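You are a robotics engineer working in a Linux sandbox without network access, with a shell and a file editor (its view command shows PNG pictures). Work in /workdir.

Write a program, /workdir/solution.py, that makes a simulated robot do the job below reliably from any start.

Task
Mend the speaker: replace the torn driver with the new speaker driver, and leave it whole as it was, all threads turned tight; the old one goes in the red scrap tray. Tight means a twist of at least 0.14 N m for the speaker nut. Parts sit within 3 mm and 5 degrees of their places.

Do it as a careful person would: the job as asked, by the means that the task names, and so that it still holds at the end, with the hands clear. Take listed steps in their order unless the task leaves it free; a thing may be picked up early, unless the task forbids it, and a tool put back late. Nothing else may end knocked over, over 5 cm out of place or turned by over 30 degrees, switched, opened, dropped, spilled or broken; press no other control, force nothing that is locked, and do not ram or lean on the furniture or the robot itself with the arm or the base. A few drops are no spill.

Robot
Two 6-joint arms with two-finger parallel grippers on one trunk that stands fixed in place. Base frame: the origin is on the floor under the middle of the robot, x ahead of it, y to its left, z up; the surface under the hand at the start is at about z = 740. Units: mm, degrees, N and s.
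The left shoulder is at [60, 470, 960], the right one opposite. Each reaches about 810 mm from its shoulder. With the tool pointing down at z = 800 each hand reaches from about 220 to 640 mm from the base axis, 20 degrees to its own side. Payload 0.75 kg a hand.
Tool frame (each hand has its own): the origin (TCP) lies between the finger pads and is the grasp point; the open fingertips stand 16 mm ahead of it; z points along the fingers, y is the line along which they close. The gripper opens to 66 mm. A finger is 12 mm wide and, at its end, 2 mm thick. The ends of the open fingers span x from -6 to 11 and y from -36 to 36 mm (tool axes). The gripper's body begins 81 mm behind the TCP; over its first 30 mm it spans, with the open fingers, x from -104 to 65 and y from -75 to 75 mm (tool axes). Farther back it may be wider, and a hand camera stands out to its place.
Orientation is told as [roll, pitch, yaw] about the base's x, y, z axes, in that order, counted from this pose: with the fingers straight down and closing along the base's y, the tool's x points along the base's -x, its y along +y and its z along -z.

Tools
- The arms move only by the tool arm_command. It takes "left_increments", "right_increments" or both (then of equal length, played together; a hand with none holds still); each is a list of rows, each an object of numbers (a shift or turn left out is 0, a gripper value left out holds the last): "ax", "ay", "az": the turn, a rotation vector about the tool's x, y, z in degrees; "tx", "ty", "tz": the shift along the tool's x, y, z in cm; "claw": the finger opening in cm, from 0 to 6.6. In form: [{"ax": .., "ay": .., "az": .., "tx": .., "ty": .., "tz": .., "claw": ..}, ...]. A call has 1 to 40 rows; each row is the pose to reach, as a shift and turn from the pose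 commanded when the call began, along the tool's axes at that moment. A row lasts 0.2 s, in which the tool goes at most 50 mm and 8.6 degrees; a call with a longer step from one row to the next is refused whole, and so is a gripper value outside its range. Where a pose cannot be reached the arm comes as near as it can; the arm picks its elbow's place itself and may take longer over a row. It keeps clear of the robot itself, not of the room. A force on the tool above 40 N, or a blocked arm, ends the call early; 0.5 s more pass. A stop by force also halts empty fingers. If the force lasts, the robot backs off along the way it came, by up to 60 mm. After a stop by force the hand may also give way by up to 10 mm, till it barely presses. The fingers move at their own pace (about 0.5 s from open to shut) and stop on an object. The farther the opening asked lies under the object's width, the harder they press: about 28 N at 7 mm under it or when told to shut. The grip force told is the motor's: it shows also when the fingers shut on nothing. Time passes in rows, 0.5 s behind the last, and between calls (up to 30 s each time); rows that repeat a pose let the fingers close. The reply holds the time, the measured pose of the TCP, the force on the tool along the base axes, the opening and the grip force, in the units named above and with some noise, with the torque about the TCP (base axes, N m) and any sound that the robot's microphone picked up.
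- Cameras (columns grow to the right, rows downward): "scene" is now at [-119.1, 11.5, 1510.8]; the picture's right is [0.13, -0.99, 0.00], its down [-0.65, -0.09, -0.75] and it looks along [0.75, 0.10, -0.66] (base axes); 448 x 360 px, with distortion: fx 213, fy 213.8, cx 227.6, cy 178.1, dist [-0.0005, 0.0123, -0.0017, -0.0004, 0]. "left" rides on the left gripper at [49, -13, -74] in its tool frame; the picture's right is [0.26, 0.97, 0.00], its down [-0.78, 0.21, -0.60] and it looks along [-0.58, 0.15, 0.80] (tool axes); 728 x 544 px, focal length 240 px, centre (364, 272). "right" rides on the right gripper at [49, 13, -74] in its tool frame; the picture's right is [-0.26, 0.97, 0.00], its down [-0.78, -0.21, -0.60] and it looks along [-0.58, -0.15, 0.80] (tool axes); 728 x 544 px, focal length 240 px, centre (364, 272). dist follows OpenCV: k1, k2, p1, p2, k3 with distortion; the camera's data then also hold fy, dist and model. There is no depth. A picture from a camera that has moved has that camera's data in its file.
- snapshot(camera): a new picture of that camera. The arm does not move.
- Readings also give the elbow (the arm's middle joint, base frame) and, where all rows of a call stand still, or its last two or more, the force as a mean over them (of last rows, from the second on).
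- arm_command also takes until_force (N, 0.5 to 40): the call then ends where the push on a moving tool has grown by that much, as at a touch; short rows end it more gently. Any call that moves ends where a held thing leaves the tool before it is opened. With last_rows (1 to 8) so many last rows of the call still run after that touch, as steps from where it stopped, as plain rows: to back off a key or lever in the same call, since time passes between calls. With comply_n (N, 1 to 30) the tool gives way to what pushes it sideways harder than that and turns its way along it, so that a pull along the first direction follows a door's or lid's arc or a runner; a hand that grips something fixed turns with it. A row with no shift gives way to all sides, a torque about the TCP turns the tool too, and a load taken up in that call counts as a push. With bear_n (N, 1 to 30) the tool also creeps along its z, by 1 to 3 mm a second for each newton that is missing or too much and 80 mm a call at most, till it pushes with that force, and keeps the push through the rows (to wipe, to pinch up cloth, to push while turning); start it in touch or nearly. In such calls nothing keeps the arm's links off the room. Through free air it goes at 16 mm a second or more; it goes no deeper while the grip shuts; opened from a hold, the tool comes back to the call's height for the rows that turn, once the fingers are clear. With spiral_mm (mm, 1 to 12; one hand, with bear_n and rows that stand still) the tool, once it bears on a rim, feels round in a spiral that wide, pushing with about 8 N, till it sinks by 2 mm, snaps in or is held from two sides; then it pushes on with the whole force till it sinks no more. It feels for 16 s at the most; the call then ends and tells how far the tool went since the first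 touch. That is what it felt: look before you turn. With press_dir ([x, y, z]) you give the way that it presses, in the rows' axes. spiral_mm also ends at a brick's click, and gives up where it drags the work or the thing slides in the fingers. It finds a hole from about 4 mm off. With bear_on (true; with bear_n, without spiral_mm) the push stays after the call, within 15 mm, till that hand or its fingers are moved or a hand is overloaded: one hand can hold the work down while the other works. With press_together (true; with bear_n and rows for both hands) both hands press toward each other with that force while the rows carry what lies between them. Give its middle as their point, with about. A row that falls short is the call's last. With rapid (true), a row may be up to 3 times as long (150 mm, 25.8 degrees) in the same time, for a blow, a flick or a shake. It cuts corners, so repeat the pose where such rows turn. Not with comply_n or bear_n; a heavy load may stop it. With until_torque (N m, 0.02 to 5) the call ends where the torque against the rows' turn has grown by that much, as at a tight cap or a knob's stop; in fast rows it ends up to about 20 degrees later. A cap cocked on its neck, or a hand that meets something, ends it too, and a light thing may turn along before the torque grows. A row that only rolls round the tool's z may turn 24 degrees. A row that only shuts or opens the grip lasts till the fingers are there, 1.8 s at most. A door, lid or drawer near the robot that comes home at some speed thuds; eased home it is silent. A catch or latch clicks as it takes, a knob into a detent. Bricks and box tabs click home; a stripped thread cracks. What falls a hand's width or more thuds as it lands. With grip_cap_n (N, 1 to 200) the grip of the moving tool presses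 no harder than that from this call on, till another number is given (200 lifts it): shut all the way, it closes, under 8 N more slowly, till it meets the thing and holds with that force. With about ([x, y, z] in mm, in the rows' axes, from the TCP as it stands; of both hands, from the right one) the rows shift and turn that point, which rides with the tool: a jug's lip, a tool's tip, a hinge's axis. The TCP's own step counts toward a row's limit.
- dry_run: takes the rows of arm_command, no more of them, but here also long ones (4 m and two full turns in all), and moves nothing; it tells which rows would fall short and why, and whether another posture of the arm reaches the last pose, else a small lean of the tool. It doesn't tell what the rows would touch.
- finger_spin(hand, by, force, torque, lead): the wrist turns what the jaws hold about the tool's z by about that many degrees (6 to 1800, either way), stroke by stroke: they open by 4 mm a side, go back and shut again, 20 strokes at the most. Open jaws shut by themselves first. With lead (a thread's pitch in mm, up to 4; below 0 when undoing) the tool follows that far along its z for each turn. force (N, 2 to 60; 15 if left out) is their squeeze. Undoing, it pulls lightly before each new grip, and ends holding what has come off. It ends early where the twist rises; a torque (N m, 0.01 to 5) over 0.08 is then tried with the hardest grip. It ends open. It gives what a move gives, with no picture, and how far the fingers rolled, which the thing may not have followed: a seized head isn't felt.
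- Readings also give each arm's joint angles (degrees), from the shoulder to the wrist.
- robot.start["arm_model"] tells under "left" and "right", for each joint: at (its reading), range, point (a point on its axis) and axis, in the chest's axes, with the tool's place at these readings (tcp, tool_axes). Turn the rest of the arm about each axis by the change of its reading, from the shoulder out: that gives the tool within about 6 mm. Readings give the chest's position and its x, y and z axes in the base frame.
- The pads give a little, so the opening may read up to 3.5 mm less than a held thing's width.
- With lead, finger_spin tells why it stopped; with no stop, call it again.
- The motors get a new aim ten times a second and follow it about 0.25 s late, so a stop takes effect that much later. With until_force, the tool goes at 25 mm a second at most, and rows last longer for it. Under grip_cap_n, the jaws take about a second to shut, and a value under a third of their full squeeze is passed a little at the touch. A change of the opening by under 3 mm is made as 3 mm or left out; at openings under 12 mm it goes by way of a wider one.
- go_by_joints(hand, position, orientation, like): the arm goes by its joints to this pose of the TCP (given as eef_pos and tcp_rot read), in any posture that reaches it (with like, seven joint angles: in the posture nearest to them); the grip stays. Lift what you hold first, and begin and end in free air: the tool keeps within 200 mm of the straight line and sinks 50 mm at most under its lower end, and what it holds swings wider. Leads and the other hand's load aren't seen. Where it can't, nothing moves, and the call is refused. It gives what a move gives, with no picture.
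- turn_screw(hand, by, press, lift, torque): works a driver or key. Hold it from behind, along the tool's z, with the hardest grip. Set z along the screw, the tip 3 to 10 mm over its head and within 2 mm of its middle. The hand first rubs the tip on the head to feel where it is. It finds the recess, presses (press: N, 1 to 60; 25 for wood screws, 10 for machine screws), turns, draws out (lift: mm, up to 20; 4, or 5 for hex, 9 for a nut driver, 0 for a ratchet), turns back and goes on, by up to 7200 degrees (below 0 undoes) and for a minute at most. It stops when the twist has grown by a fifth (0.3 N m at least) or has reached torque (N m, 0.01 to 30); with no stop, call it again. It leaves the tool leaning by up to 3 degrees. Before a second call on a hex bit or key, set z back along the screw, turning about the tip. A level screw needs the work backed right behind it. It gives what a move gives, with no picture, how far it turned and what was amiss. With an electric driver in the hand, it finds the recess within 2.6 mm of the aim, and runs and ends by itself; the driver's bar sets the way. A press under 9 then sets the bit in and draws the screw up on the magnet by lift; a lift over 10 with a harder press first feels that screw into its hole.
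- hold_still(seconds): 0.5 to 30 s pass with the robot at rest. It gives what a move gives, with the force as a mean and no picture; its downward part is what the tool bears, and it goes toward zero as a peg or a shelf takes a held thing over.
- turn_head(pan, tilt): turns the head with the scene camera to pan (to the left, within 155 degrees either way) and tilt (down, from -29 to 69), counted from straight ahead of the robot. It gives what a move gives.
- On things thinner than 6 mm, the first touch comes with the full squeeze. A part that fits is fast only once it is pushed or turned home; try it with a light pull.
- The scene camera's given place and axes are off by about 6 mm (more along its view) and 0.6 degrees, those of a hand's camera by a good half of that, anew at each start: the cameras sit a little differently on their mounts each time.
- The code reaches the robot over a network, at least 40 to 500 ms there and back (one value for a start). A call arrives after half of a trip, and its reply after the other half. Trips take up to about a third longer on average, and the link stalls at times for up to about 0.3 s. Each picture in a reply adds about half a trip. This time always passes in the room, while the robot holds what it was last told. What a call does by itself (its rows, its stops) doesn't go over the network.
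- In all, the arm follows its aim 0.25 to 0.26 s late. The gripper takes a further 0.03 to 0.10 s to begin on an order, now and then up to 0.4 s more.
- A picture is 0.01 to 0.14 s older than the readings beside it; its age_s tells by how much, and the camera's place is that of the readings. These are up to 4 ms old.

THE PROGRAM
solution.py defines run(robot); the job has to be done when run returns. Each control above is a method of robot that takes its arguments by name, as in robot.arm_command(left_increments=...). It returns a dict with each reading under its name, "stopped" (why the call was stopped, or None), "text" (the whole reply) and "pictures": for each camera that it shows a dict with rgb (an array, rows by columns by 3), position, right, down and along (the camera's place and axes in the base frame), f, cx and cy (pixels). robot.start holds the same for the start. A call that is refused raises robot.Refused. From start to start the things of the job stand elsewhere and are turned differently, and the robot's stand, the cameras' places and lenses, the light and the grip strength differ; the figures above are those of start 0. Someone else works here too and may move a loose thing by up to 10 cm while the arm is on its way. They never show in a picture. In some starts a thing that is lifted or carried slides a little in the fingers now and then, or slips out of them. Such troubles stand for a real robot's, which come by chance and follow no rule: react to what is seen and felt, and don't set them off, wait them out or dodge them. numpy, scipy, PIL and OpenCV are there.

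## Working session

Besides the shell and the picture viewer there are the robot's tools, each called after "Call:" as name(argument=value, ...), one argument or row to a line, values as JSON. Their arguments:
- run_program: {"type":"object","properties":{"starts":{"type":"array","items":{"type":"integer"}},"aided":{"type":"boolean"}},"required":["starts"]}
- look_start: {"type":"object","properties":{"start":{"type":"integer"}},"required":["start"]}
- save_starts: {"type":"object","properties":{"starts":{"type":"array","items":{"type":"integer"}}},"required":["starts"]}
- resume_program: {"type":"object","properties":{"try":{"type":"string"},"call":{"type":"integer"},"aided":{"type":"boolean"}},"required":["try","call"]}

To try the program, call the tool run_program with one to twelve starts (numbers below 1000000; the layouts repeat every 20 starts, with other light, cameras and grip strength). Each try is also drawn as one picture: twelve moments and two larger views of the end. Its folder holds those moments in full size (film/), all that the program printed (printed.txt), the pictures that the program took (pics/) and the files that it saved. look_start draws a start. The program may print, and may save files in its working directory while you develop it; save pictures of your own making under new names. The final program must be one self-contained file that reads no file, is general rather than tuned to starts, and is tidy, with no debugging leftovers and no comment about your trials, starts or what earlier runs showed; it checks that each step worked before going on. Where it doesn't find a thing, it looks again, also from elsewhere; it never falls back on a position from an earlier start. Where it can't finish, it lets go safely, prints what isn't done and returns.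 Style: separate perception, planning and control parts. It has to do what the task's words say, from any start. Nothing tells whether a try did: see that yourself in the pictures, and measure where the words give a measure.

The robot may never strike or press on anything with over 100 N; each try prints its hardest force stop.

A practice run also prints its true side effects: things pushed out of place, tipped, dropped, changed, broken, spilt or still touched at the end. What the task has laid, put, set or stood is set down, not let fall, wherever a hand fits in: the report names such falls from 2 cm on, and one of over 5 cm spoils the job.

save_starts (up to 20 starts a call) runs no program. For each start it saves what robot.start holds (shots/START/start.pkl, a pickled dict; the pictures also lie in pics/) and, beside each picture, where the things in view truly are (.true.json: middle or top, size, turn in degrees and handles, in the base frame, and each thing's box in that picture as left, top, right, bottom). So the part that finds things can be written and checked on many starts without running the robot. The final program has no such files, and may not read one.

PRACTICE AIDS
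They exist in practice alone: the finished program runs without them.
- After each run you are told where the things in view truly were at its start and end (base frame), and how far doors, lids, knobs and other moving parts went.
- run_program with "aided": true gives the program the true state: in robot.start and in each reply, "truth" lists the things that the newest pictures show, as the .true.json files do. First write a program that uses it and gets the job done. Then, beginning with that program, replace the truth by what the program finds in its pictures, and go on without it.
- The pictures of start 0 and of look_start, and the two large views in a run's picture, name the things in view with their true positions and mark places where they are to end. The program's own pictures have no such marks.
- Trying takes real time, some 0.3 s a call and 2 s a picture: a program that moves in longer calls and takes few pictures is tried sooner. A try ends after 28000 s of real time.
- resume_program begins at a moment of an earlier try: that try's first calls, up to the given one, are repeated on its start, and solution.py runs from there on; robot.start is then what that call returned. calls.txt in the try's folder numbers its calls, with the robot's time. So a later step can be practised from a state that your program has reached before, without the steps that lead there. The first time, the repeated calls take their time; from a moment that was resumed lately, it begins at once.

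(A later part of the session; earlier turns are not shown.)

```bash
cd /workdir; cat src/40_control.py src/23_kit.py src/05_debug.py
```

```text
# =============================================================================
# Control: one arm
# =============================================================================

JOINT_PLAY = np.array([0.30, 0.74, 0.22, 0.18, 0.18, 0.35])      # degrees that friction holds a joint back
JOINT_STIFFNESS = np.radians([60, 200, 180, 70, 55, 20])         # N m a degree
MOMENT = 4300.0                                                  # the most that an arm lifts, in N mm about its shoulder
QUIVER_PHASES = np.radians([0, 90, 90, 180, 270, 45])


def eased(count):
    """Shares of a way that start and end gently."""
    shares = np.arange(1, count + 1) / count
    return 0.5 * shares + 0.5 * shares ** 2 * (3 - 2 * shares)


class Link:
    """The robot's controls; notes from the sounds in their replies whether the grille is latched."""

    def __init__(self, robot):
        self.robot, self.start, self.latched = robot, robot.start, True

    def call(self, control, **arguments):
        try:
            reply = getattr(self.robot, control)(**arguments)
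        except self.robot.Refused as refusal:
            raise Trouble(f"a call was refused ({refusal})") from refusal
        for sound in re.findall(r"\b(snap|pop)\b", reply["text"]):
            self.latched = sound == "snap"
        return reply


class Hand:
    """Moves one arm. Poses given to it are true ones: it allows for the joints' misreading,
    for their friction and for their giving way under a load."""

    def __init__(self, link, side):
        self.link, self.side = link, side
        self.chain = Chain(link.start, side)
        self.q = np.array(link.start[side + "_joint angles"], float)[Chain.JOINTS]
        self.offset = np.zeros(6)   # true joint angles less the read ones
        self.lag = np.zeros(6)      # commanded joint angles less the read ones
        self.lift = 0.0             # upward force that the hand is to exert
        self.friction = 1.0         # how much more than usual the joints stick in this posture
        self.held = None            # the thing in the fingers
        self.hold = None            # and its pose in the tool's frame
        self.partner = None         # the other hand
        self.absorb(link.start)
        self.from_camera = told_pose(link.start["pictures"][side]).inverse() @ self.pose

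    def take_angles(self, tool, rough):
        """The tool's pose is told more finely than the joint angles, so these are worked out from it."""
        exact = self.chain.solve(tool, rough)
        q = rough if exact is None or np.abs(exact - rough).max() > 1.5 else exact
        self.lag, self.q = self.lag - (q - self.q), q

    def absorb_picture(self, picture):
        self.take_angles(told_pose(picture) @ self.from_camera, self.q)

    def absorb(self, reply):
        """Takes over the readings of a reply."""
        side = self.side
        axes = Rotation.from_euler("xyz", reply[side + "_tcp_rot"], degrees=True).as_matrix()
        self.take_angles(Pose(reply[side + "_eef_pos"], axes @ TOOL_DOWN),
                         np.array(reply[side + "_joint angles"], float)[Chain.JOINTS])
        self.opening = float(reply[side + "_grip_width"])
        self.force = np.array(reply[side + "_force"], float)
        self.torque = np.array(reply[side + "_ft_torque"], float)
        self.stopped, self.text = reply["stopped"], reply["text"]
        if "commanded pose" in self.text:
            self.lag = np.zeros(6)

    @property
    def pose(self):
        return self.chain.pose(self.q + self.offset)

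    @property
    def pads(self):
        """The point between the middles of the pads."""
        return self.pose.apply([PAD, 0, 0])

    @property
    def twist(self):
        """The torque that the last joint exerts clockwise, seen from above, with its friction."""
        return float(-self.torque @ self.chain.pose(self.q).R[:, 2])

    @property
    def overlap(self):
        """How far the fingertips reach down past the top of the held thing."""
        return self.held.height - self.hold.local([PAD, 0, FINGERTIP])[2]

    def hang(self, pose):
        """How far the hand in this pose, with what it holds, reaches down from the TCP."""
        points = self.hold.apply(np.vstack([self.held.outline.points, np.zeros(3)])) if self.held else np.zeros((1, 3))
        return max(FINGERTIP, -(points @ pose.R[2]).min())

    def give(self, q):
        """The lag with which the joints exert one newton upward."""
        return np.degrees(self.chain.forward(q)[1][2]) / 1000 / JOINT_STIFFNESS

    def sag(self, q):
        return self.lift * self.give(q)

    def rows(self, commands, opening=None):
        """Rows for arm_command that lead through these commanded joint angles."""
        start = self.chain.pose(self.q + self.lag).inverse()
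        rows = []
        for q in commands:
            step = start @ self.chain.pose(q)
            row = dict(zip(("tx", "ty", "tz", "ax", "ay", "az"),
                           map(float, np.r_[step.p / 10, turn_vector(step.R)])))
            if opening is not None:
                row["claw"] = float(np.clip(opening, 0, OPEN)) / 10
            rows.append(row)
        return rows

    def spaced(self, commands, scale):
        """Splits steps that are too long for one row; rapid rows may be longer by a scale."""
        result, last = [], self.q + self.lag
        for q in commands:
            step = self.chain.pose(last).step_to(self.chain.pose(q))
            count = int(max(np.linalg.norm(step[:3]) / 44, np.linalg.norm(step[3:]) / 7.8,
                            np.abs(q - last).max() / 12) / scale) + 1
            result += [last + (q - last) * k / count for k in range(1, count + 1)]
            last = q
        return result

    def send(self, commands, opening=None, **options):
        """Plays commanded joint angles; False if the robot stopped before their end."""
        commands = self.spaced(commands, 3.0 if "rapid" in options else 1.0)
        for first in range(0, len(commands), 40):
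            part = commands[first:first + 40]
            reply = self.link.call("arm_command", **{self.side + "_increments": self.rows(part, opening)}, **options)
            self.lag = part[-1] - self.q
            self.absorb(reply)
            self.partner.absorb(reply)
            note(f"  {self.side[0]} #{calls()} t={reply['time']} n={len(part)} p={self.pose.p.round(1)} q6={self.q[5]:.0f} lag={self.lag.round(1)} F={self.force} T={self.torque} w={self.opening} g={reply[self.side + '_grasp_force']} {options or ''} {extra(reply)} {brief(reply)}")  # DBG
            if self.held and ("left the tool" in self.text or self.opening < self.held.width - 7):
                thing, self.held, self.lift = self.held, None, 0.0
                raise Slipped(thing, self.pose @ self.hold)
            if "out of reach" in self.text:
                short, self.lag = np.abs(self.lag).max(), self.sag(self.q)
                if short > 6:
                    raise Trouble(f"the {self.side} arm could not go its way")
            if self.stopped:
                break
        return not self.stopped

    def within_reach(self, pose):
        """This pose, drawn towards the shoulder as far as the arm's length and strength need it."""
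        wrist = self.chain.wrist(pose)
        too_far = np.linalg.norm(wrist[:2]) - np.sqrt(max(STRETCH ** 2 - wrist[2] ** 2, 0.0))
        if self.held:
            too_far = max(too_far, np.linalg.norm((pose.p - self.chain.shoulder)[:2]) - MOMENT / self.held.weight)
        return pose.shifted(-unit(wrist * [1, 1, 0]) * max(too_far, 0.0))

    def path(self, goals, pace):
        """Read joint angles, about pace mm apart, along the straight ways from pose to pose."""
        start, q, path = self.pose, self.q + self.offset, []
        for goal in goals:
            near = np.abs(start.step_to(goal)[3:]).max() < 15 and np.linalg.norm(goal.p - start.p) < 100
            end = self.chain.solve(goal, q) if near else self.chain.posture(goal)
            if self.chain.slack(end) < 0:
                raise Trouble(f"the {self.side} hand cannot reach {goal.p.round()}")
            count = int(np.ceil(1.3 * max(np.linalg.norm(goal.p - start.p) / pace, np.abs(end - q).max() / 7, 0.5)))
            for share in eased(count):
                seed = q + (end - q) * share
                straight = self.chain.solve(Pose(start.p + (goal.p - start.p) * share, self.chain.pose(seed).R), seed)
                usable = self.chain.slack(straight) > 0 and np.abs(straight - seed).max() < 40
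                path.append((straight if usable else seed) - self.offset)
            start, q = goal, end
        return path

    def led(self, path):
        """Commands that make the joints follow a path: each leads by its friction's play."""
        commands, last, lead = [], self.q, np.clip(self.lag - self.sag(self.q), -JOINT_PLAY, JOINT_PLAY)
        for q in path:
            moving = np.abs(q - last) > 0.03
            lead, last = np.where(moving, np.sign(q - last) * JOINT_PLAY, lead), np.where(moving, q, last)
            commands.append(q + self.sag(q) + lead)
        return commands

    def reach(self, *goals, pace=30.0, opening=None):
        """Goes straight from pose to pose; the hand may touch something on the way."""
        if not self.send(self.led(self.path(goals, pace)), opening):
            raise Trouble(f"the {self.side} hand was stopped")

    def move(self, *goals, pace=30.0, opening=None):
        """The same through free air, where the joints cannot lag by much."""
        self.reach(*goals, pace=pace, opening=opening)
        sag = self.sag(self.q)
        self.lag = sag + np.clip(self.lag - sag, -2.2 * JOINT_PLAY, 2.2 * JOINT_PLAY)
        self.friction = 1.0

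    def quivering(self, steps):
        """Commands for steps of joint angles, upward force and strength of quiver.

        Quivering frees the joints of their friction: they come to rest at their command, and yield to what guides them.
        """
        return [q + force * self.give(q) + strength * self.friction * JOINT_PLAY * np.sin(np.pi / 3 * k + QUIVER_PHASES)
                for k, (q, force, strength) in enumerate(steps)]

    def glide(self, goal, pace=1.6, calming=16, lift=None):
        """Goes to a pose quivering, changes there to exerting this upward force, and calms down."""
        steps = [(q, self.lift, 1.7) for q in self.path([goal], pace)]
        end = steps[-1][0]
        if lift is not None:
            steps += [(end, force, 1.7) for force in np.linspace(self.lift, lift, 9)]
            self.lift = lift
        steps += [(end, self.lift, strength) for strength in (*np.linspace(1.7, 0.65, calming), 0, 0)]
        if not self.send(self.quivering(steps)):
            raise Trouble(f"the {self.side} hand was stopped")

    def learn_rest(self, kept):
        """At rest in free air, puts most of the lag that is left down to where the command truly stands."""
        sag = self.sag(self.q)
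        self.lag = sag + kept * (self.lag - sag)

    def settle(self, goal, tolerance=1.0, pace=8.0):
        """Comes to rest at a pose, quivering harder as long as it falls short."""
        for attempt, kept in enumerate((0.2, 0.5, 0.5, 0.6)):
            self.friction = max(self.friction, 1 + 0.2 * (attempt - 1))
            self.glide(goal, pace)
            error = self.pose.step_to(goal)
            if error[2] < -9:
                raise Trouble(f"the {self.side} hand has come down on something")
            self.learn_rest(kept)
            note(f"    settle {error.round(1)}")  # DBG
            if np.linalg.norm(error[:2]) < tolerance + 0.7 * attempt and abs(error[2]) < 1.8 + 0.2 * attempt:
                break

    def bear(self, lift, rows=3):
        """Changes the upward force that the hand exerts where it is."""
        before = self.sag(self.q)
        self.lift = lift
        change = self.sag(self.q) - before
        if not self.send([self.q + self.lag + change * (k + 1) / rows for k in range(rows)]):
            self.lift = self.partner.lift = 0.0
            raise Trouble(f"the {self.side} hand was stopped")

    def over(self, centre, angle):
        """Read joint angles with the tool upright, its pads round a point and its last joint at this angle."""
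        q = np.r_[self.q[:5], angle] + self.offset
        axes = self.chain.pose(q).R
        axes = turn(np.degrees(np.cross(axes[:, 2], -UP))) @ axes
        return self.chain.solve(Pose(centre - PAD * axes[:, 0], axes), q) - self.offset

    def arc(self, centre, angle, pace):
        """The way, in steps of about pace degrees, on which the tool turns round a point to this angle."""
        angles = np.linspace(self.q[5], angle, int(abs(angle - self.q[5]) / pace) + 2)
        return [self.over(centre, step) for step in angles[1:]]

    def spin(self, centre, angle, hop=None, **options):
        """Turns the tool briskly round a point and calms down; False if it was stopped.

        With a hop, the tool turns that much higher up and comes down only then.
        """
        path = self.arc(centre + UP * (hop or 0), angle, 21.0)
        calming = len(path)
        if hop is not None:
            path += [self.over(centre + UP * hop * max(share, 0), angle) for share in np.linspace(0.75, -2, 12)]
            calming = 12
        strengths = [*[1.7] * (len(path) - calming), *np.linspace(1.7, 0.65, calming), 0, 0, 0]
        steps = zip(path + path[-1:] * 3, [self.lift] * len(strengths), np.outer(strengths, [1, 1, 1, 1, 1, 0]))
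        return self.send(self.quivering(steps), rapid=True, **options)

    def roll(self, centre, angle, pace, rest=0, **options):
        """Turns the tool steadily round a point and rests for some rows; False if it was stopped."""
        path = self.arc(centre, angle, pace)
        return self.send([q + self.sag(q) for q in path + path[-1:] * rest], **options)

    def grip(self, opening):
        self.send([self.q + self.lag] * 2, opening)


class Thing:
    """A thing of the job: how it lies and where it is. It has the attributes of its present shape."""
    shape = None  # DBG

    def __init__(self, name, shapes, weight=0.0, seat=None):
        self.name, self.weight = name, weight
        self.shapes, self.shape = shapes, shapes[0]
        self.fallen = False                         # may it lie in any of its shapes?
        self.pose = None                            # where it stands; None while it is unseen, held or seated
        self.seat = seat and Pose(seat)             # its place in the speaker's frame
        self.seated = seat is not None
        self.proud = 0.0                            # how far over that place it stands
        self.perch = None                           # its pose in the speaker's frame while it lies loose on it

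    def __getattr__(self, name):
        return getattr(self.shape, name)


class Kit:
    """The things of the job, and which of them sit in the speaker."""

    def __init__(self):
        self.speaker = Thing("speaker", [Shape(CLOSED, (180, 56, SEAM + GRILLE_HEIGHT), 33.0)], 7.5)
        self.grille = Thing("grille", grille_shapes(), 1.0, (0, 0, SEAM))
        self.plate = Thing("clamp plate", [Shape(PLATE, (166, 46, PLATE_HEIGHT), 1.5)], 0.5, (0, 0, PLATE_SEAT))
        self.nuts = [Thing("nut", nut_shapes(), 0.2, (x, 0, NUT_SEAT)) for x in (-STUD_X, STUD_X)]
        self.torn = Thing("torn driver", driver_shapes(TORN, TORN_FACE, BROWN), 0.5)
        self.spare = Thing("new driver", driver_shapes(DRIVER, CONE, SOLID), 0.5)
        self.tray = Thing("scrap tray", [Shape(TRAY, (90, 100, 20.0))])
        self.things = [self.speaker, self.grille, self.plate, *self.nuts, self.torn, self.spare, self.tray]

    def where(self, thing):
        inside = thing.seat.raised(thing.proud) if thing.seated else thing.perch
        return self.speaker.pose @ inside if inside else thing.pose

    def anchor(self, thing):
        """What has to be seen to know where this thing is."""
        return thing if thing.pose else self.speaker

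    def standing(self, *but):
        return [thing for thing in self.things if thing.pose is not None and thing not in but]

    def footprints(self, *but):
        return [(thing, thing.pose) for thing in self.standing(*but)]

    def screens(self, *but):
        """The solids that may hide something, with their poses."""
        return [(thing.solid, self.where(thing)) for thing in self.things
                if thing not in but and (thing.pose or thing.perch and self.speaker.pose)]

    def likes(self, part):
        """The solids, with their poses, of what sits in the speaker and could be taken for this part."""
        if part is self.spare and part.seat:
            return [(Solid.drum(24.0, 0, DRIVER_HEIGHT + 2), self.speaker.pose @ Pose(part.seat.p * [-1, 1, 1]))]
        return [(Solid.drum(15.0, 0, NUT_HEIGHT + 3), self.where(nut)) for nut in self.nuts
                if nut.seated and nut is not part and part in self.nuts]

    def twin_at(self, thing, point):
        """Does another thing of the same looks lie at about this point?"""
        return any(other.name == thing.name and np.linalg.norm((other.pose.p - point)[:2]) < 25
                   for other in self.standing(thing))

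    def landings(self, part):
        """The heights at which a part may come to lie on the speaker, each with its play."""
        if part in self.nuts:
            return [(NUT_SEAT, 0.5), (STUD_TOP, 0.5)]
        if part.round:
            return [(DECK, 0.5), (PLATE_SEAT, 0.5)]
        return [(level, 7.0) for level in np.arange(part.seat.p[2], STUD_TOP + 6, 14)]

    def set_well(self, x):
        """Notes which well holds the torn driver."""
        self.torn.seat = self.spare.seat = Pose((x, 0, DRIVER_SEAT))
        self.set_seated(self.torn, True)

    def set_seated(self, thing, seated):
        """Notes that a part has gone into the speaker or come out, which changes the speaker's looks."""
        thing.seated, thing.pose, thing.perch = seated, None, None
        looks = CLOSED if self.grille.seated else PLATED if self.plate.seated else BARE
        if looks is BARE and self.torn.seat:
            x = self.torn.seat.p[0]
            well = (TORN_TOP.at(x, DRIVER_SEAT) if self.torn.seated
                    else CONE.at(x, DRIVER_SEAT) if self.spare.seated else WELL.at(x, 0))
            looks = BARE + CONE.at(-x, DRIVER_SEAT) + well
        self.speaker.shape.outline = looks

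    def lodge(self, part, pose):
        """Notes where a part has come to lie, in the speaker's frame: in its seat, or loose."""
        error, nut = pose.p - part.seat.p, part in self.nuts
        self.set_seated(part, np.linalg.norm(error[:2]) < 3 and error[2] < 3 + nut * (THREAD - 1) and pose.tilt < 6.5)
        if abs(error[2] - part.proud) > 2 or not part.seated:
            part.proud = float(np.clip(error[2], 0, nut * THREAD))
        part.perch = None if part.seated else pose
import pickle, time, os, traceback
_LOG = open('log.txt', 'w')
_T0 = time.time()
def note(*a):
    print(*a, file=_LOG); _LOG.flush()
def extra(rep):
    return ' | '.join(l.split('; the commanded')[0] for l in rep['text'].split('\n') if not l.startswith(('left_', 'right_', 'chest', 'head pan', 'time:', 'stops so far')) and 'joints allow' not in l)
def things(rep):
    return [(t['name'].replace('speaker ',''), t['centre'], t['yaw'], t['tilt']) for t in rep.get('truth') or [] if 'centre' in t and not any(w in t['name'] for w in ('leaflet', 'board', 'tray'))]
np.set_printoptions(precision=2,suppress=True,linewidth=220)
_N=[0]
def show(view,hand,thing,outline,match,screens,text):
    _N[0]+=1;n=_N[0]
    note(f"SEE {n} {hand.side[0]} {thing.name} n={match.count} share={match.share:.2f} {text}")
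    im=view.raw[0]['rgb'][:,:,::-1].copy()
    P,nn,s,f=edge_shifts(view,outline,match.pose,2.5,screens)
    if len(P):
        for q,a,b in zip(view.project(P),f,s): cv2.circle(im,(int(q[0]*8),int(q[1]*8)),9,(0,0,255) if not a else (0,255,0) if abs(b)<1 else (0,200,255),-1,cv2.LINE_AA,3)
    im=cv2.rotate(im,cv2.ROTATE_180);cv2.putText(im,f"{n} {thing.name} {match.share:.2f}",(5,22),0,0.7,(0,255,255),2)
    cv2.imwrite(f'see{n:03d}.jpg',im,[cv2.IMWRITE_JPEG_QUALITY,80])
def verify(view,hand,thing):
    name={'speaker':'speaker body','grille':'speaker grille','clamp plate':'driver clamp','nut':'speaker nut','new driver':'speaker driver'}.get(thing.name,thing.name)
    T=[t for t in view.raw[2] or [] if t['name']==name and 'centre' in t]
    e=''
    if T:
        t=min(T,key=lambda t:np.linalg.norm(t['centre'][:2]-thing.pose.p[:2]));e=f"err {(thing.pose.p[:2]-t['centre'][:2]).round(1)} {0 if thing.round else wrap(thing.pose.yaw-t['yaw'],180):.1f}"
    note(f"    at {thing.pose.p.round(1)} {thing.pose.yaw:.1f} off {hand.offset.round(1)} {e}")
RESUME=None
STOP=99
HOOK=None
_C=[0]
def calls(): return _C[0]
class Counted:
    def __init__(s,r):
        s.r=r;s.start=pickle.load(open(os.path.dirname(RESUME)+'/start.pkl','rb')) if RESUME else r.start;s.Refused=r.Refused
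        pickle.dump(s.start,open('start.pkl','wb'))
    def __getattr__(s,k):
        f=getattr(s.r,k)
        def g(**a):
            rep=f(**a);_C[0]+=1;s.last=rep;return rep
        return g
class _P(pickle.Pickler):
    def persistent_id(s,o):
        if isinstance(o,Counted): return 'robot'
        if isinstance(o,type) and globals().get(o.__name__) is o and o.__module__==Pose.__module__: return o.__name__
        if isinstance(o,Outline):
            for k in ('CLOSED','PLATED','BARE','GRILLE','PLATE','NUT','DRIVER','TORN','TRAY'):
                if globals()[k] is o: return k
def restore(robot,repair):
    if not RESUME: return 0,repair
    class U(pickle.Unpickler):
        def persistent_load(s,k): return robot if k=='robot' else globals()[k]
    i,c,n,r=U(open(RESUME,'rb')).load();_C[0]=c;_N[0]=n
    for k,v in vars(repair).items(): vars(r).setdefault(k,v)
    for a,b in zip(r.kit.things,repair.kit.things):
        k=a.shapes.index(a.shape) if 'shapes' in vars(a) else 0;o=a.outline
        for key in vars(b.shape): vars(a).pop(key,None)
        for key,v in vars(b).items():
            if key in('shapes','weight') or key not in vars(a): setattr(a,key,v)
        a.shape=a.shapes[k]
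        if a is r.kit.speaker: a.shape.outline=o
    if r.bench and not hasattr(r.bench,'taken'): r.bench.taken=cv2.morphologyEx(r.bench.board-r.bench.free,cv2.MORPH_OPEN,np.ones((9,9),np.uint8))
    for a,b in zip(r.hands,repair.hands):
        for k,v in vars(b).items(): vars(a).setdefault(k,v)
    r.left.partner,r.right.partner=r.right,r.left
    r.left.link=r.right.link=r.sight.link=r.link
    if HOOK: exec(open(HOOK).read(),dict(globals(),repair=r,robot=robot,kit=r.kit))
    return i,r
def sync(repair,robot):
    for h in repair.hands: h.absorb(robot.r.start);h.lag=np.zeros(6)
    robot.last=robot.r.start
def checkpoint(i,first,name,repair):
    if i<first or i>STOP: return False
    WATCH[1:]={1:['speaker driver'],2:['speaker grille'],3:['speaker driver'],4:['speaker nut'],5:['speaker nut'],6:['driver clamp'],8:['torn driver'],9:['speaker driver'],10:['driver clamp'],11:['speaker nut','driver clamp'],12:['speaker nut','driver clamp'],13:['speaker nut','driver clamp'],14:['speaker grille'],15:['speaker grille'],16:['speaker grille']}.get(i,[])
    note(f"==== STEP {i} {name} call {calls()} real {time.time()-_T0:.0f} cpu {time.process_time():.0f}")
    with open(f'ck{i:02d}.pkl','wb') as f: _P(f).dump((i,calls(),_N[0],repair))
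    return True
TNAME={'speaker':'speaker body','grille':'speaker grille','clamp plate':'driver clamp','nut':'speaker nut','new driver':'speaker driver'}
def truth_now(rep,part):
    T=rep.link.robot.last.get('truth') or []
    B=[t for t in T if t['name']=='speaker body'];P=[t for t in T if t['name']==TNAME.get(part.name,part.name)]
    if not B or not P: return ''
    b=Pose.level([*B[0]['centre'][:2],BOARD],rep.kit.speaker.pose.yaw+wrap(B[0]['yaw']-rep.kit.speaker.pose.yaw,180))
    P=[(b.local(np.array(t['centre'])-UP*part.height/2)-part.seat.p,t) for t in P]
    d,t=min(P,key=lambda x:np.linalg.norm(x[0]))
    return f"true {d.round(1)} yaw {t['yaw']} tilt {t['tilt']} body {B[0]['centre']} {B[0]['yaw']} {B[0]['tilt']}"

WATCH=['speaker body']
def brief(rep):
    return ' '.join(f"<{t['name'].split()[-1]} {' '.join(str(round(v,1)) for v in t['centre'])} y{t['yaw']} t{t['tilt']}>" for t in rep.get('truth') or [] if t['name'] in WATCH and 'centre' in t)
```

```bash
cd /workdir; cat src/30_plan.py src/28_sight.py
```

```text
# =============================================================================
# Planning: where things go
# =============================================================================

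WORK_PLACE = (355.0, 95.0)      # both hands reach the speaker here
RELAY_PLACE = (330.0, 20.0)     # and small parts about here
CELL = 5.0


class Bench:
    """Where there is room on the board, from a view of the scene camera."""

    def __init__(self, view, kit):
        self.kit = kit
        x, y = np.meshgrid(np.arange(200, 680, CELL), np.arange(-330, 600, CELL), indexing="ij")
        self.cells = np.dstack([x, y, np.full(x.shape, BOARD)])
        green = cv2.medianBlur(np.uint8(view.layer_at(self.cells, SOLID) < 0.5), 5)
        _, labels, stats, _ = cv2.connectedComponentsWithStats(green)
        if len(stats) < 2:
            raise Trouble("the work board was not found")
        green = labels == 1 + stats[1:, cv2.CC_STAT_AREA].argmax()
        board = cv2.fillConvexPoly(np.zeros(x.shape, np.uint8), cv2.convexHull(np.argwhere(green)[:, ::-1].astype(np.int32)), 1)
        self.board = board
        hidden = ~view.shows(self.cells.reshape(-1, 3), kit.screens(kit.tray)).reshape(x.shape)
        free = cv2.morphologyEx(np.uint8(green | hidden), cv2.MORPH_CLOSE, np.ones((15, 15), np.uint8)) & board
        self.free = free & np.roll(free, -6, axis=0)    # keeps off what stands at the back
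        self.taken = cv2.morphologyEx(board - self.free, cv2.MORPH_OPEN, np.ones((9, 9), np.uint8))

    def level(self, point):
        """The height at which a thing lies that has come down at this point."""
        distances = np.linalg.norm(self.cells[..., :2] - point[:2], axis=2)
        return BOARD if self.board.flat[distances.argmin()] else TABLE + TRAY_FLOOR / 2

    def crowds(self, points):
        """Does any of these points lie over what stands on the board for good?"""
        index = np.clip((points - self.cells[0, 0])[:, :2] // CELL, 0, np.subtract(self.taken.shape, 1)).astype(int)
        return self.taken[index[:, 0], index[:, 1]].any()

    def covered(self, footprints):
        """The cells under any of these things at these poses."""
        cover = np.zeros(self.free.shape, bool)
        for thing, pose in footprints:
            cover |= (np.abs(pose.local(self.cells)[..., :2]) <= thing.half + CELL / 2).all(axis=2)
        return np.uint8(cover)

    def place(self, thing, near, usable, footprints=(), shape=None, spacing=22.0):
        """The free place for a thing, as it lies or in another shape, that is nearest to a point and passes a test; or None."""
        cover, shape = self.covered(self.kit.footprints(thing) + list(footprints)), shape or thing.shape
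        places = []
        for rank, yaw in enumerate((90.0, -90.0 if thing.swing else 0.0)):
            half = shape.half[::-1] if yaw else shape.half
            snug, roomy, apart = (np.ones(2 * np.ceil((half + extra) / CELL).astype(int) + 1, np.uint8) for extra in (3, 14, spacing))
            fits = cv2.erode(self.free, snug, borderValue=0) > cv2.dilate(cover, apart)
            costs = np.linalg.norm(self.cells[..., :2] - near, axis=2) + 40 * rank
            costs += (120 if shape.round else 25) * (1 - cv2.erode(self.free, roomy, borderValue=0))
            places += [(costs[i, j], yaw, *self.cells[i, j]) for i, j in 2 * np.argwhere(fits[::2, ::2])]
        poses = (Pose.level(point, yaw) for _, yaw, *point in sorted(places))
        return next((pose for pose in poses if usable(pose)), None)

    def work_place(self, footprints=(), usable=lambda pose: True):
        """Where the speaker is worked on: on the board, clear of these footprints and near where both hands reach."""
        cover = cv2.dilate(self.covered(footprints), np.ones((17, 41), np.uint8))
        fits = cv2.erode(self.free, np.ones((15, 39), np.uint8), borderValue=0) > cover
        for point in sorted(self.cells[fits], key=lambda point: np.linalg.norm(point[:2] - WORK_PLACE)):
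            if usable(Pose.level(point, 90.0)):
                return Pose.level(point, 90.0)
        raise Trouble("there is no room on the work board")


def berth(thing):
    """Footprints that keep other things far enough from a thing for the fingers to get round it."""
    ends = (-45, 0, 45) if thing.round else (0,)
    return [(thing, thing.pose @ Pose((x, y, 0))) for x in ends for y in (-45, 0, 45)]


def touches(thing, footprints, margin=10.0):
    """Does a round thing stand within margin of any of these things at these poses?"""
    return any(other.solid.gaps(pose, thing.pose.p + UP) < thing.half[0] + margin for other, pose in footprints)


def work_footprints(kit, work):
    """What has to be clear for opening the speaker: its place and the lane of the hand that holds it down."""
    return [(kit.speaker, work @ Pose((x, y, 0))) for x, y in ((5, -17), (5, 17), (-85, -17), (-85, 17))]


def gateway(kit, hand, start, goal, height):
    """The poses by which a carried part leaves or nears the speaker's flank, so that it is over the speaker only briefly."""
    speaker = kit.speaker
    if hand.held is None or speaker.pose is None:
        return []
    inner, outer = sorted((start, goal), key=lambda pose: np.abs(speaker.pose.local(pose.p)[:2] / speaker.half).max())
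    inside, outside = speaker.pose.local([inner.p, outer.p])
    if (np.abs(inside[:2]) > speaker.half).any() or abs(outside[0] - inside[0]) < 25:
        return []
    flank = speaker.half[1] + hand.held.half[1] + 8
    gates = [Pose(speaker.pose.apply([inside[0], y, height - speaker.pose.p[2]]), inner.R) for y in (flank, -flank)]
    return [min(gates, key=lambda gate: np.linalg.norm(gate.p - outer.p) + 5 * np.linalg.norm(hand.within_reach(gate).p - gate.p))]


def skyline(kit, start, end):
    """The height of what stands near the way between two points."""
    way = np.linspace(start, end, 20)
    tops = [thing.pose.p[2] + thing.height for thing in kit.standing()
            if thing.solid.gaps(thing.pose, way * [1, 1, 0] + UP * (thing.pose.p[2] + 1)).min() < 130]
    return max(tops + [BOARD])


# =============================================================================
# Planning: how things are gripped
# =============================================================================

OPEN = 66.0
STRETCH = 596.0     # the longest safe way from shoulder to wrist
TRUNK = 160.0       # the hands keep ahead of this x
FINGERTIP = 16.0    # how far ahead of the TCP the fingers end
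PAD = 3.0           # the middle of the pads, along the tool's x
BODY_POINTS = np.array([(x, y, -81) for x in np.linspace(-104, 65, 8) for y in np.linspace(-75, 75, 7)]
                       + [(x, y, z) for x in (-104, 65) for y in (-75, -25, 25, 75) for z in (-115, -150)]
                       + [(x, y, -68) for x in (35, 62) for y in (-25, 0, 25)])


def grip_pose(thing, spin=0.0, lean=0.0):
    """The tool's pose in the frame of a thing that it grips."""
    aside = PAD * np.cos(np.radians(lean)) + 10 * np.sin(np.radians(lean))
    return tool_pose(UP * thing.tip_z, spin, lean) @ Pose((-aside, 0, -FINGERTIP))


def opening_for(thing):
    return min(OPEN, thing.width + 16.0)


def headroom(thing, grip):
    """How far over this grip the fingertips are clear of the thing."""
    return thing.height - grip.p[2] + FINGERTIP + 9


def hand_points(thing):
    """Points on the gripper, in the tool's frame, with its fingers opened for this thing."""
    corners = np.minimum(np.vstack(FINGER_PARTS), 42) + [0, opening_for(thing) / 2, 0]
    points = ((corners[:, None] + corners[None]) / 2).reshape(-1, 3)
    return np.vstack([BODY_POINTS, points, points * MIRROR])


def neighbour(kit, thing):
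    """The movable thing that comes nearest to a hand that grips this one, if it is near enough to be in the way."""
    spins = range(0, 360, 45 if thing.round else 180)
    points = np.vstack([(thing.pose @ grip_pose(thing, spin)).apply(hand_points(thing)) for spin in spins])
    gaps = {other: other.solid.gaps(other.pose, points).min() for other in kit.standing(thing, kit.tray)}
    return min((other for other in gaps if gaps[other] < 20), key=gaps.get, default=None)


def grip_effort(kit, hand, thing, place, grip, margin=6.0):
    """How far the wrist has to roll for a grip on a thing at a place; infinite if it cannot be done with a margin."""
    tool = place @ grip
    if max(np.linalg.norm(hand.chain.wrist(tool.raised(rise))) for rise in (0, 70)) > STRETCH - margin:
        return np.inf
    points = tool.apply(hand_points(thing))
    if points[:, 0].min() < TRUNK or points[:len(BODY_POINTS), 2].min() < BOARD + 6:
        return np.inf
    obstacles = [other for other in kit.standing(thing, kit.tray) if other.solid.gaps(other.pose, place.p + UP) > 0]
    if (hand.held is not thing and thing.solid.gaps(place, tool.apply(BODY_POINTS)).min() < 3
            or any(other.solid.gaps(other.pose, points).min() < max(3, margin - 4) for other in obstacles)):
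        return np.inf
    q = hand.chain.posture(tool)
    return abs(q[5]) if hand.chain.slack(q) > 5 and q[4] > 15 else np.inf


class Carry:
    """A plan to take a thing somewhere: the hand, its grip in the thing's frame, the place
    to go to, and by how much more a round thing is turned on the way."""

    def __init__(self, hand, thing, grip, target, spin=0.0):
        self.hand, self.thing, self.grip, self.target, self.spin = hand, thing, grip, target, spin


def plan_carry(kit, hand, thing, target, into_speaker=False):
    """A carry of a thing by this hand to a target, or None.

    On the speaker the hand stands upright, with its camera looking along it.
    """
    source = kit.where(thing)
    spins = range(0, 360, 30) if thing.round else (0, 180)
    leans = (0,) if into_speaker else (0, 15, 25, 33, 42, 50) if thing.round else (0, 10, -10, 20, -20)
    for lean in leans:
        take, give = ({spin: grip_effort(kit, hand, thing, place, grip_pose(thing, spin, lean))
                       for spin in ((0,) if fixed else spins)}
                      for place, fixed in ((source, thing.seated), (target, into_speaker)))
        effort, first, last = min(((take[a] + give[b], a, b) for a in take for b in give if thing.round or a == b))
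        if np.isfinite(effort):
            return Carry(hand, thing, grip_pose(thing, first, lean), target, last - first)
    return None


def can_take(kit, hand, thing, place, margin=6.0):
    """Could this hand, standing upright, pick the thing up from that place?"""
    spins = range(0, 360, 45) if thing.round else (0,)
    return any(np.isfinite(grip_effort(kit, hand, thing, place, grip_pose(thing, spin), margin)) for spin in spins)


def can_work(kit, hand, place):
    """Could this hand turn both nuts of a speaker at that place?"""
    return all(np.isfinite(grip_effort(kit, hand, nut, place @ nut.seat, grip_pose(nut), 15.0)) for nut in kit.nuts)


def can_put(kit, hand, thing, place):
    """Could this hand bring the thing to that place?"""
    if hand.held is thing:
        return np.isfinite(grip_effort(kit, hand, thing, place, hand.hold.inverse(), 0.0))
    if hand.held or kit.where(thing) is None or np.linalg.norm(place.p - hand.chain.shoulder) > 750:
        return False
    return plan_carry(kit, hand, thing, place) is not None


def can_lean(bench, hand, thing, place, grip, margin=6.0):
    """Has the hand reach and room for this slanting grip on a thing at that place?"""
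    return (not bench.crowds((place @ grip).apply(BODY_POINTS))
            and np.isfinite(grip_effort(bench.kit, hand, thing, place, grip, margin)))


def swing_grips(bench, hand, thing, place, margin=6.0):
    """The grips, slanting by about half the swing, from which a thing that lies tipped at a place could be swung.

    Each comes with the turn about the upright under which the thing, lying the same, is swung.
    """
    for spin, middle in ((180, 5), (180, 15), (180, -5), (0, 5)):
        grip = grip_pose(thing, spin, middle + thing.swing * (-0.5 if spin else 0.5))
        for yaw in np.arange(0, 360, 45 if thing.round else thing.period):
            if can_lean(bench, hand, thing, place.spun(yaw), grip, margin):
                yield grip, Pose.level((0, 0, 0), yaw)


def plan_swing(bench, hands, thing):
    """A carry that swings a tipped thing onto its next shape, and the free place where it will then stand; or None."""
    points = thing.outline.points @ turn([0, thing.swing, 0]).T
    landing = Pose(-np.r_[(points.min(axis=0) + points.max(axis=0))[:2] / 2, points[:, 2].min()], turn([0, thing.swing, 0]))
    for hand in sorted(hands, key=lambda hand: np.linalg.norm(hand.chain.shoulder - thing.pose.p)):
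        for grip, turned in swing_grips(bench, hand, thing, thing.pose):
            place = bench.place(thing, thing.pose.p[:2], lambda pose: can_lean(bench, hand, thing, pose @ landing, grip), shape=thing.then)
            if place:
                return Carry(hand, thing, turned @ grip, place @ landing @ turned.inverse()), place.spun(thing.veer)
    return None


def leaves_room(bench, hand, thing, pose):
    """With a thing put there, is a place left for the clamp plate, if that is yet to come off the open speaker?"""
    kit = bench.kit
    if kit.grille.seated or not kit.plate.seated or kit.spare.seated:
        return True
    return bool(bench.place(kit.plate, pose.p[:2], lambda place: can_take(kit, hand, kit.plate, place, 13.0), [(thing, pose)]))


def plan_handing(bench, hands, thing, taker, near, footprints=()):
    """A hand and a free place for it to put a thing, from where the taker can pick it up; or None.

    A thing that is in a hand already makes do with narrower margins where room is short.
    """
    kit = bench.kit
    givers = [hand for hand in sorted(hands, key=lambda hand: np.linalg.norm(hand.chain.shoulder[:2] - near))
              if hand.held is thing or kit.where(thing) and can_put(kit, hand, thing, kit.where(thing))]
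    for giver, narrow in [(hand, False) for hand in givers] + [(hand, True) for hand in hands if hand.held is thing]:
        margin, spacing = (8.0, 12.0) if narrow else (13.0, 22.0)

        def suits(pose):
            taken = any(swing_grips(bench, taker, thing, pose, margin)) if thing.swing else can_take(kit, taker, thing, pose, margin)
            return taken and can_put(kit, giver, thing, pose) and (narrow or leaves_room(bench, taker, thing, pose))

        place = bench.place(thing, near, suits, footprints, spacing=spacing)
        if place:
            return giver, place
    return None


def viewpoint(hand, point, rise, spin=0.0):
    """A pose from which a hand's camera has a point in sight, about rise mm under the fingers."""
    way = (point - hand.chain.shoulder) * [1, 1, 0]
    distance = np.linalg.norm(way)
    back = distance - np.clip(distance, 240.0, 500.0)
    heading = np.degrees(np.arctan2(way[1], way[0]))
    return tool_pose(point - back * unit(way) + UP * rise, heading + spin * (back == 0),
                     np.degrees(np.arctan2(back, rise + 75.0)))


def gripped_pose(thing, seen):
    """A thing's pose in the tool's frame once the fingers have centred and squared it."""
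    up = unit(seen.R[:, 2] * [1, 0, 1])
    side = unit(np.cross(up, seen.R[:, 0]) if thing.round else seen.R[:, 1] * [0, 1, 0])
    return Pose(seen.p * [1, 0, 1], np.c_[np.cross(side, up), side, up])


# =============================================================================
# Perception: looking
# =============================================================================

FAIR, SURE = 0.5, 0.72      # merits of a match: enough where a thing is expected, and anywhere
REGION = Pose((450.0, 0.0, 0.0))


class Sight:
    """Takes pictures and keeps the survey up to date with them."""

    def __init__(self, link, survey, kit):
        self.link, self.survey, self.kit = link, survey, kit
        self.mounts = {hand: fit_mount(hand.side, link.start["pictures"][hand.side], hand.opening)
                       for hand in survey.hands}
        self.boards = {}

    def picture(self, camera):
        reply = self.link.call("snapshot", camera=camera)
        picture = reply["pictures"][camera]
        board = board_colour(picture["rgb"])
        if board is not None:
            self.boards[camera] = board
        return reply, picture, self.boards.get(camera, BOARD_COLOUR)

    def overview(self):
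        """A view of the scene camera."""
        _, picture, board = self.picture("scene")
        return View(picture, told_pose(picture), board)

    def spot(self, view, thing, level):
        """Looks for a thing in a view of the scene camera, and enters its rough place."""
        screens = self.kit.screens(thing)
        matches = [find(view, thing.outline, pose, [7, 7, 1, 0.3, 0.3, thing.play], screens)
                   for pose in sweep(view, thing, REGION.raised(level).spun(90), 520, screens)]
        best = max(matches, key=lambda match: match.merit, default=Match(None))
        note("SPOT", thing.name, [(m.pose.p[:2].round(), round(m.pose.yaw), m.count, round(m.share, 2)) for m in matches])  # DBG
        if best.merit >= FAIR:
            self.survey.place(thing, Pose.level([*best.pose.p[:2], level], best.pose.yaw), 20.0)
        return best.merit >= FAIR

    def view(self, hand):
        """A view of a hand's camera."""
        reply, picture, board = self.picture(hand.side)
        hand.absorb_picture(picture)
        self.survey.follow(hand)
        if self.mounts[hand][1] < 0.7 and hand.held is None:
            self.mounts[hand] = max(self.mounts[hand], fit_mount(hand.side, picture, hand.opening), key=lambda fit: fit[1])
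        mount = self.mounts[hand][0]
        view = View(picture, hand.pose @ mount, board, [(solid, mount.inverse()) for solid in finger_solids(hand.opening)])
        view.raw = (picture, hand.q.copy(), reply.get("truth"))  # DBG
        return view

    def in_sight(self, hand, view, thing):
        """Poses the view by what is known now; returns what may hide the thing in it."""
        view.camera = hand.pose @ self.mounts[hand][0]
        held = [(hand.held.solid, hand.pose @ hand.hold)] if hand.held else []
        return self.kit.screens(thing) + held

    def scan(self, view, thing, shapes, spread, radius, screens):
        """The matches of a thing in any of these shapes round about its place, each with its shape."""
        found = [(find(view, shape.outline, pose, spread + np.diag(np.square([8, 8, 0, 0, 0, shape.play])), screens), shape)
                 for shape in shapes for pose in sweep(view, shape, thing.pose, radius, screens)]
        note("    SCAN", [(thing.shapes.index(s), m.pose.p.round().tolist(), round(m.pose.yaw), round(m.merit, 2)) for m, s in found if m.merit > 0.55])  # DBG
        return [(match, shape) for match, shape in found if not self.kit.twin_at(thing, match.pose.p)]

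    def observe(self, hand, view, thing, radius=130.0):
        """Looks for a standing thing where it should be, then round about; tells whether it was found."""
        screens, spread = self.in_sight(hand, view, thing), self.survey.spread(hand, thing)
        match, shape = find(view, thing.outline, thing.pose, spread, screens), thing.shape
        if radius and match.merit < SURE + 0.1 * thing.fallen:
            others = self.scan(view, thing, thing.shapes if thing.fallen else [shape], spread, radius, screens)
            others = [other for other in others if other[0].merit > max(SURE, match.merit + 0.08)]
            match, shape = max([(match, shape)] + others, key=lambda one: one[0].merit)
        step = thing.pose.step_to(match.pose)
        surprise = step @ np.linalg.solve(spread, step) if shape is thing.shape else np.inf
        show(view, hand, thing, shape.outline, match, screens, f"shape {thing.shapes.index(shape)} step {step.round(1)} surprise {surprise:.0f}")  # DBG
        if match.merit < (SURE if surprise > 30 else FAIR):
            return False
        if thing.fallen:
            thing.shape = thing.shapes[not dotted(view, match.pose, screens)] if shape.outline is GRILLE else shape
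            note("    LIES", thing.shapes.index(thing.shape))  # DBG
        if step[2:5] @ np.linalg.solve(spread[2:5, 2:5], step[2:5]) > 20:
            self.survey.distrust(hand)
        if surprise > 30:
            self.survey.place(thing, Pose.level([*match.pose.p[:2], thing.pose.p[2]], match.pose.yaw), 20.0, hand)
        self.survey.learn(hand, thing, match)
        verify(view, hand, thing)  # DBG
        return True

    def look(self, hand, thing, radius=130.0):
        return self.observe(hand, self.view(hand), thing, radius)

    def inspect(self, hand, view, standing=False):
        """Finds how the held thing lies in the fingers; tells whether it was found.

        A picture tells little about distance. So a thing that still stands keeps its known
        height, and one that has been carried is taken to have slid along the fingers.
        """
        view.camera = self.mounts[hand][0]
        best = Match(hand.hold)
        spreads = (([2.5, 0.3, 0.2, 0.5, 0.5, 0.7], [8, 0.5, 0.5, 1.5, 1.5, 1.5]) if standing else
                   ([0.3, 0.2, 1.5, 0.4, 0.8, 0.5], [3, 0.5, 6, 1.5, 10, 1.5]))
        for spread in spreads:
            match = find(view, hand.held.outline, hand.hold, spread)
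            best = match if match.merit > best.merit + 0.08 else best
            if best.merit > SURE:
                break
        show(view, hand, hand.held, hand.held.outline, best, (), f"held {hand.hold.step_to(best.pose).round(1)}")  # DBG
        if best.merit >= FAIR:
            hand.hold = best.pose
        return best.merit >= FAIR

    def lodged(self, hand, view, part, anywhere=False):
        """A part's pose in the speaker's frame, near its seat or anywhere on top; None if it does not show there."""
        speaker, outline = self.kit.speaker, part.outline[part.outline.layer != SOLID]
        self.in_sight(hand, view, speaker)
        likes = self.kit.likes(part)
        screens = self.kit.screens(speaker, part) + likes
        guesses = [(speaker.pose @ part.seat.raised(part.proud), [2.5, 2.5, 6, 3, 3, 2])]
        for level, play in self.kit.landings(part) if anywhere else ():
            guesses += [(pose, [4, 4, play, play + 1, play + 1, 6])
                        for pose in sweep(view, part, speaker.pose.raised(level), 95, screens, 2)]
        matches = [find(view, outline, pose, np.multiply(spread, [1] * 5 + [not part.round]), screens)
                   for pose, spread in guesses]
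        match = max(matches, key=lambda one: one.merit * all(np.linalg.norm((one.pose.p - like.p)[:2]) > 20 for _, like in likes))
        pose = speaker.pose.inverse() @ match.pose
        show(view, hand, part, outline, match, screens, f"part {part.seat.step_to(pose).round(1)}")  # DBG
        on_top = (np.abs(pose.p[:2]) < speaker.half + 5).all() and pose.p[2] > part.seat.p[2] - 6
        return pose if on_top and match.merit > FAIR + 0.05 else None

    def torn_well(self, hand, view):
        """Along the open speaker, where the torn driver sits; None if neither well shows it."""
        self.in_sight(hand, view, self.kit.speaker)
        merits = {x: find(view, TORN_TOP.at(x, DRIVER_SEAT), self.kit.speaker.pose, [2, 2, 1, 0.5, 0.5, 1]).merit
                  for x in (-WELL_X, WELL_X)}
        note("WELLS", merits)  # DBG
        best = max(merits, key=merits.get)
        return best if merits[best] > max(FAIR, merits[-best] + 0.2) else None
```

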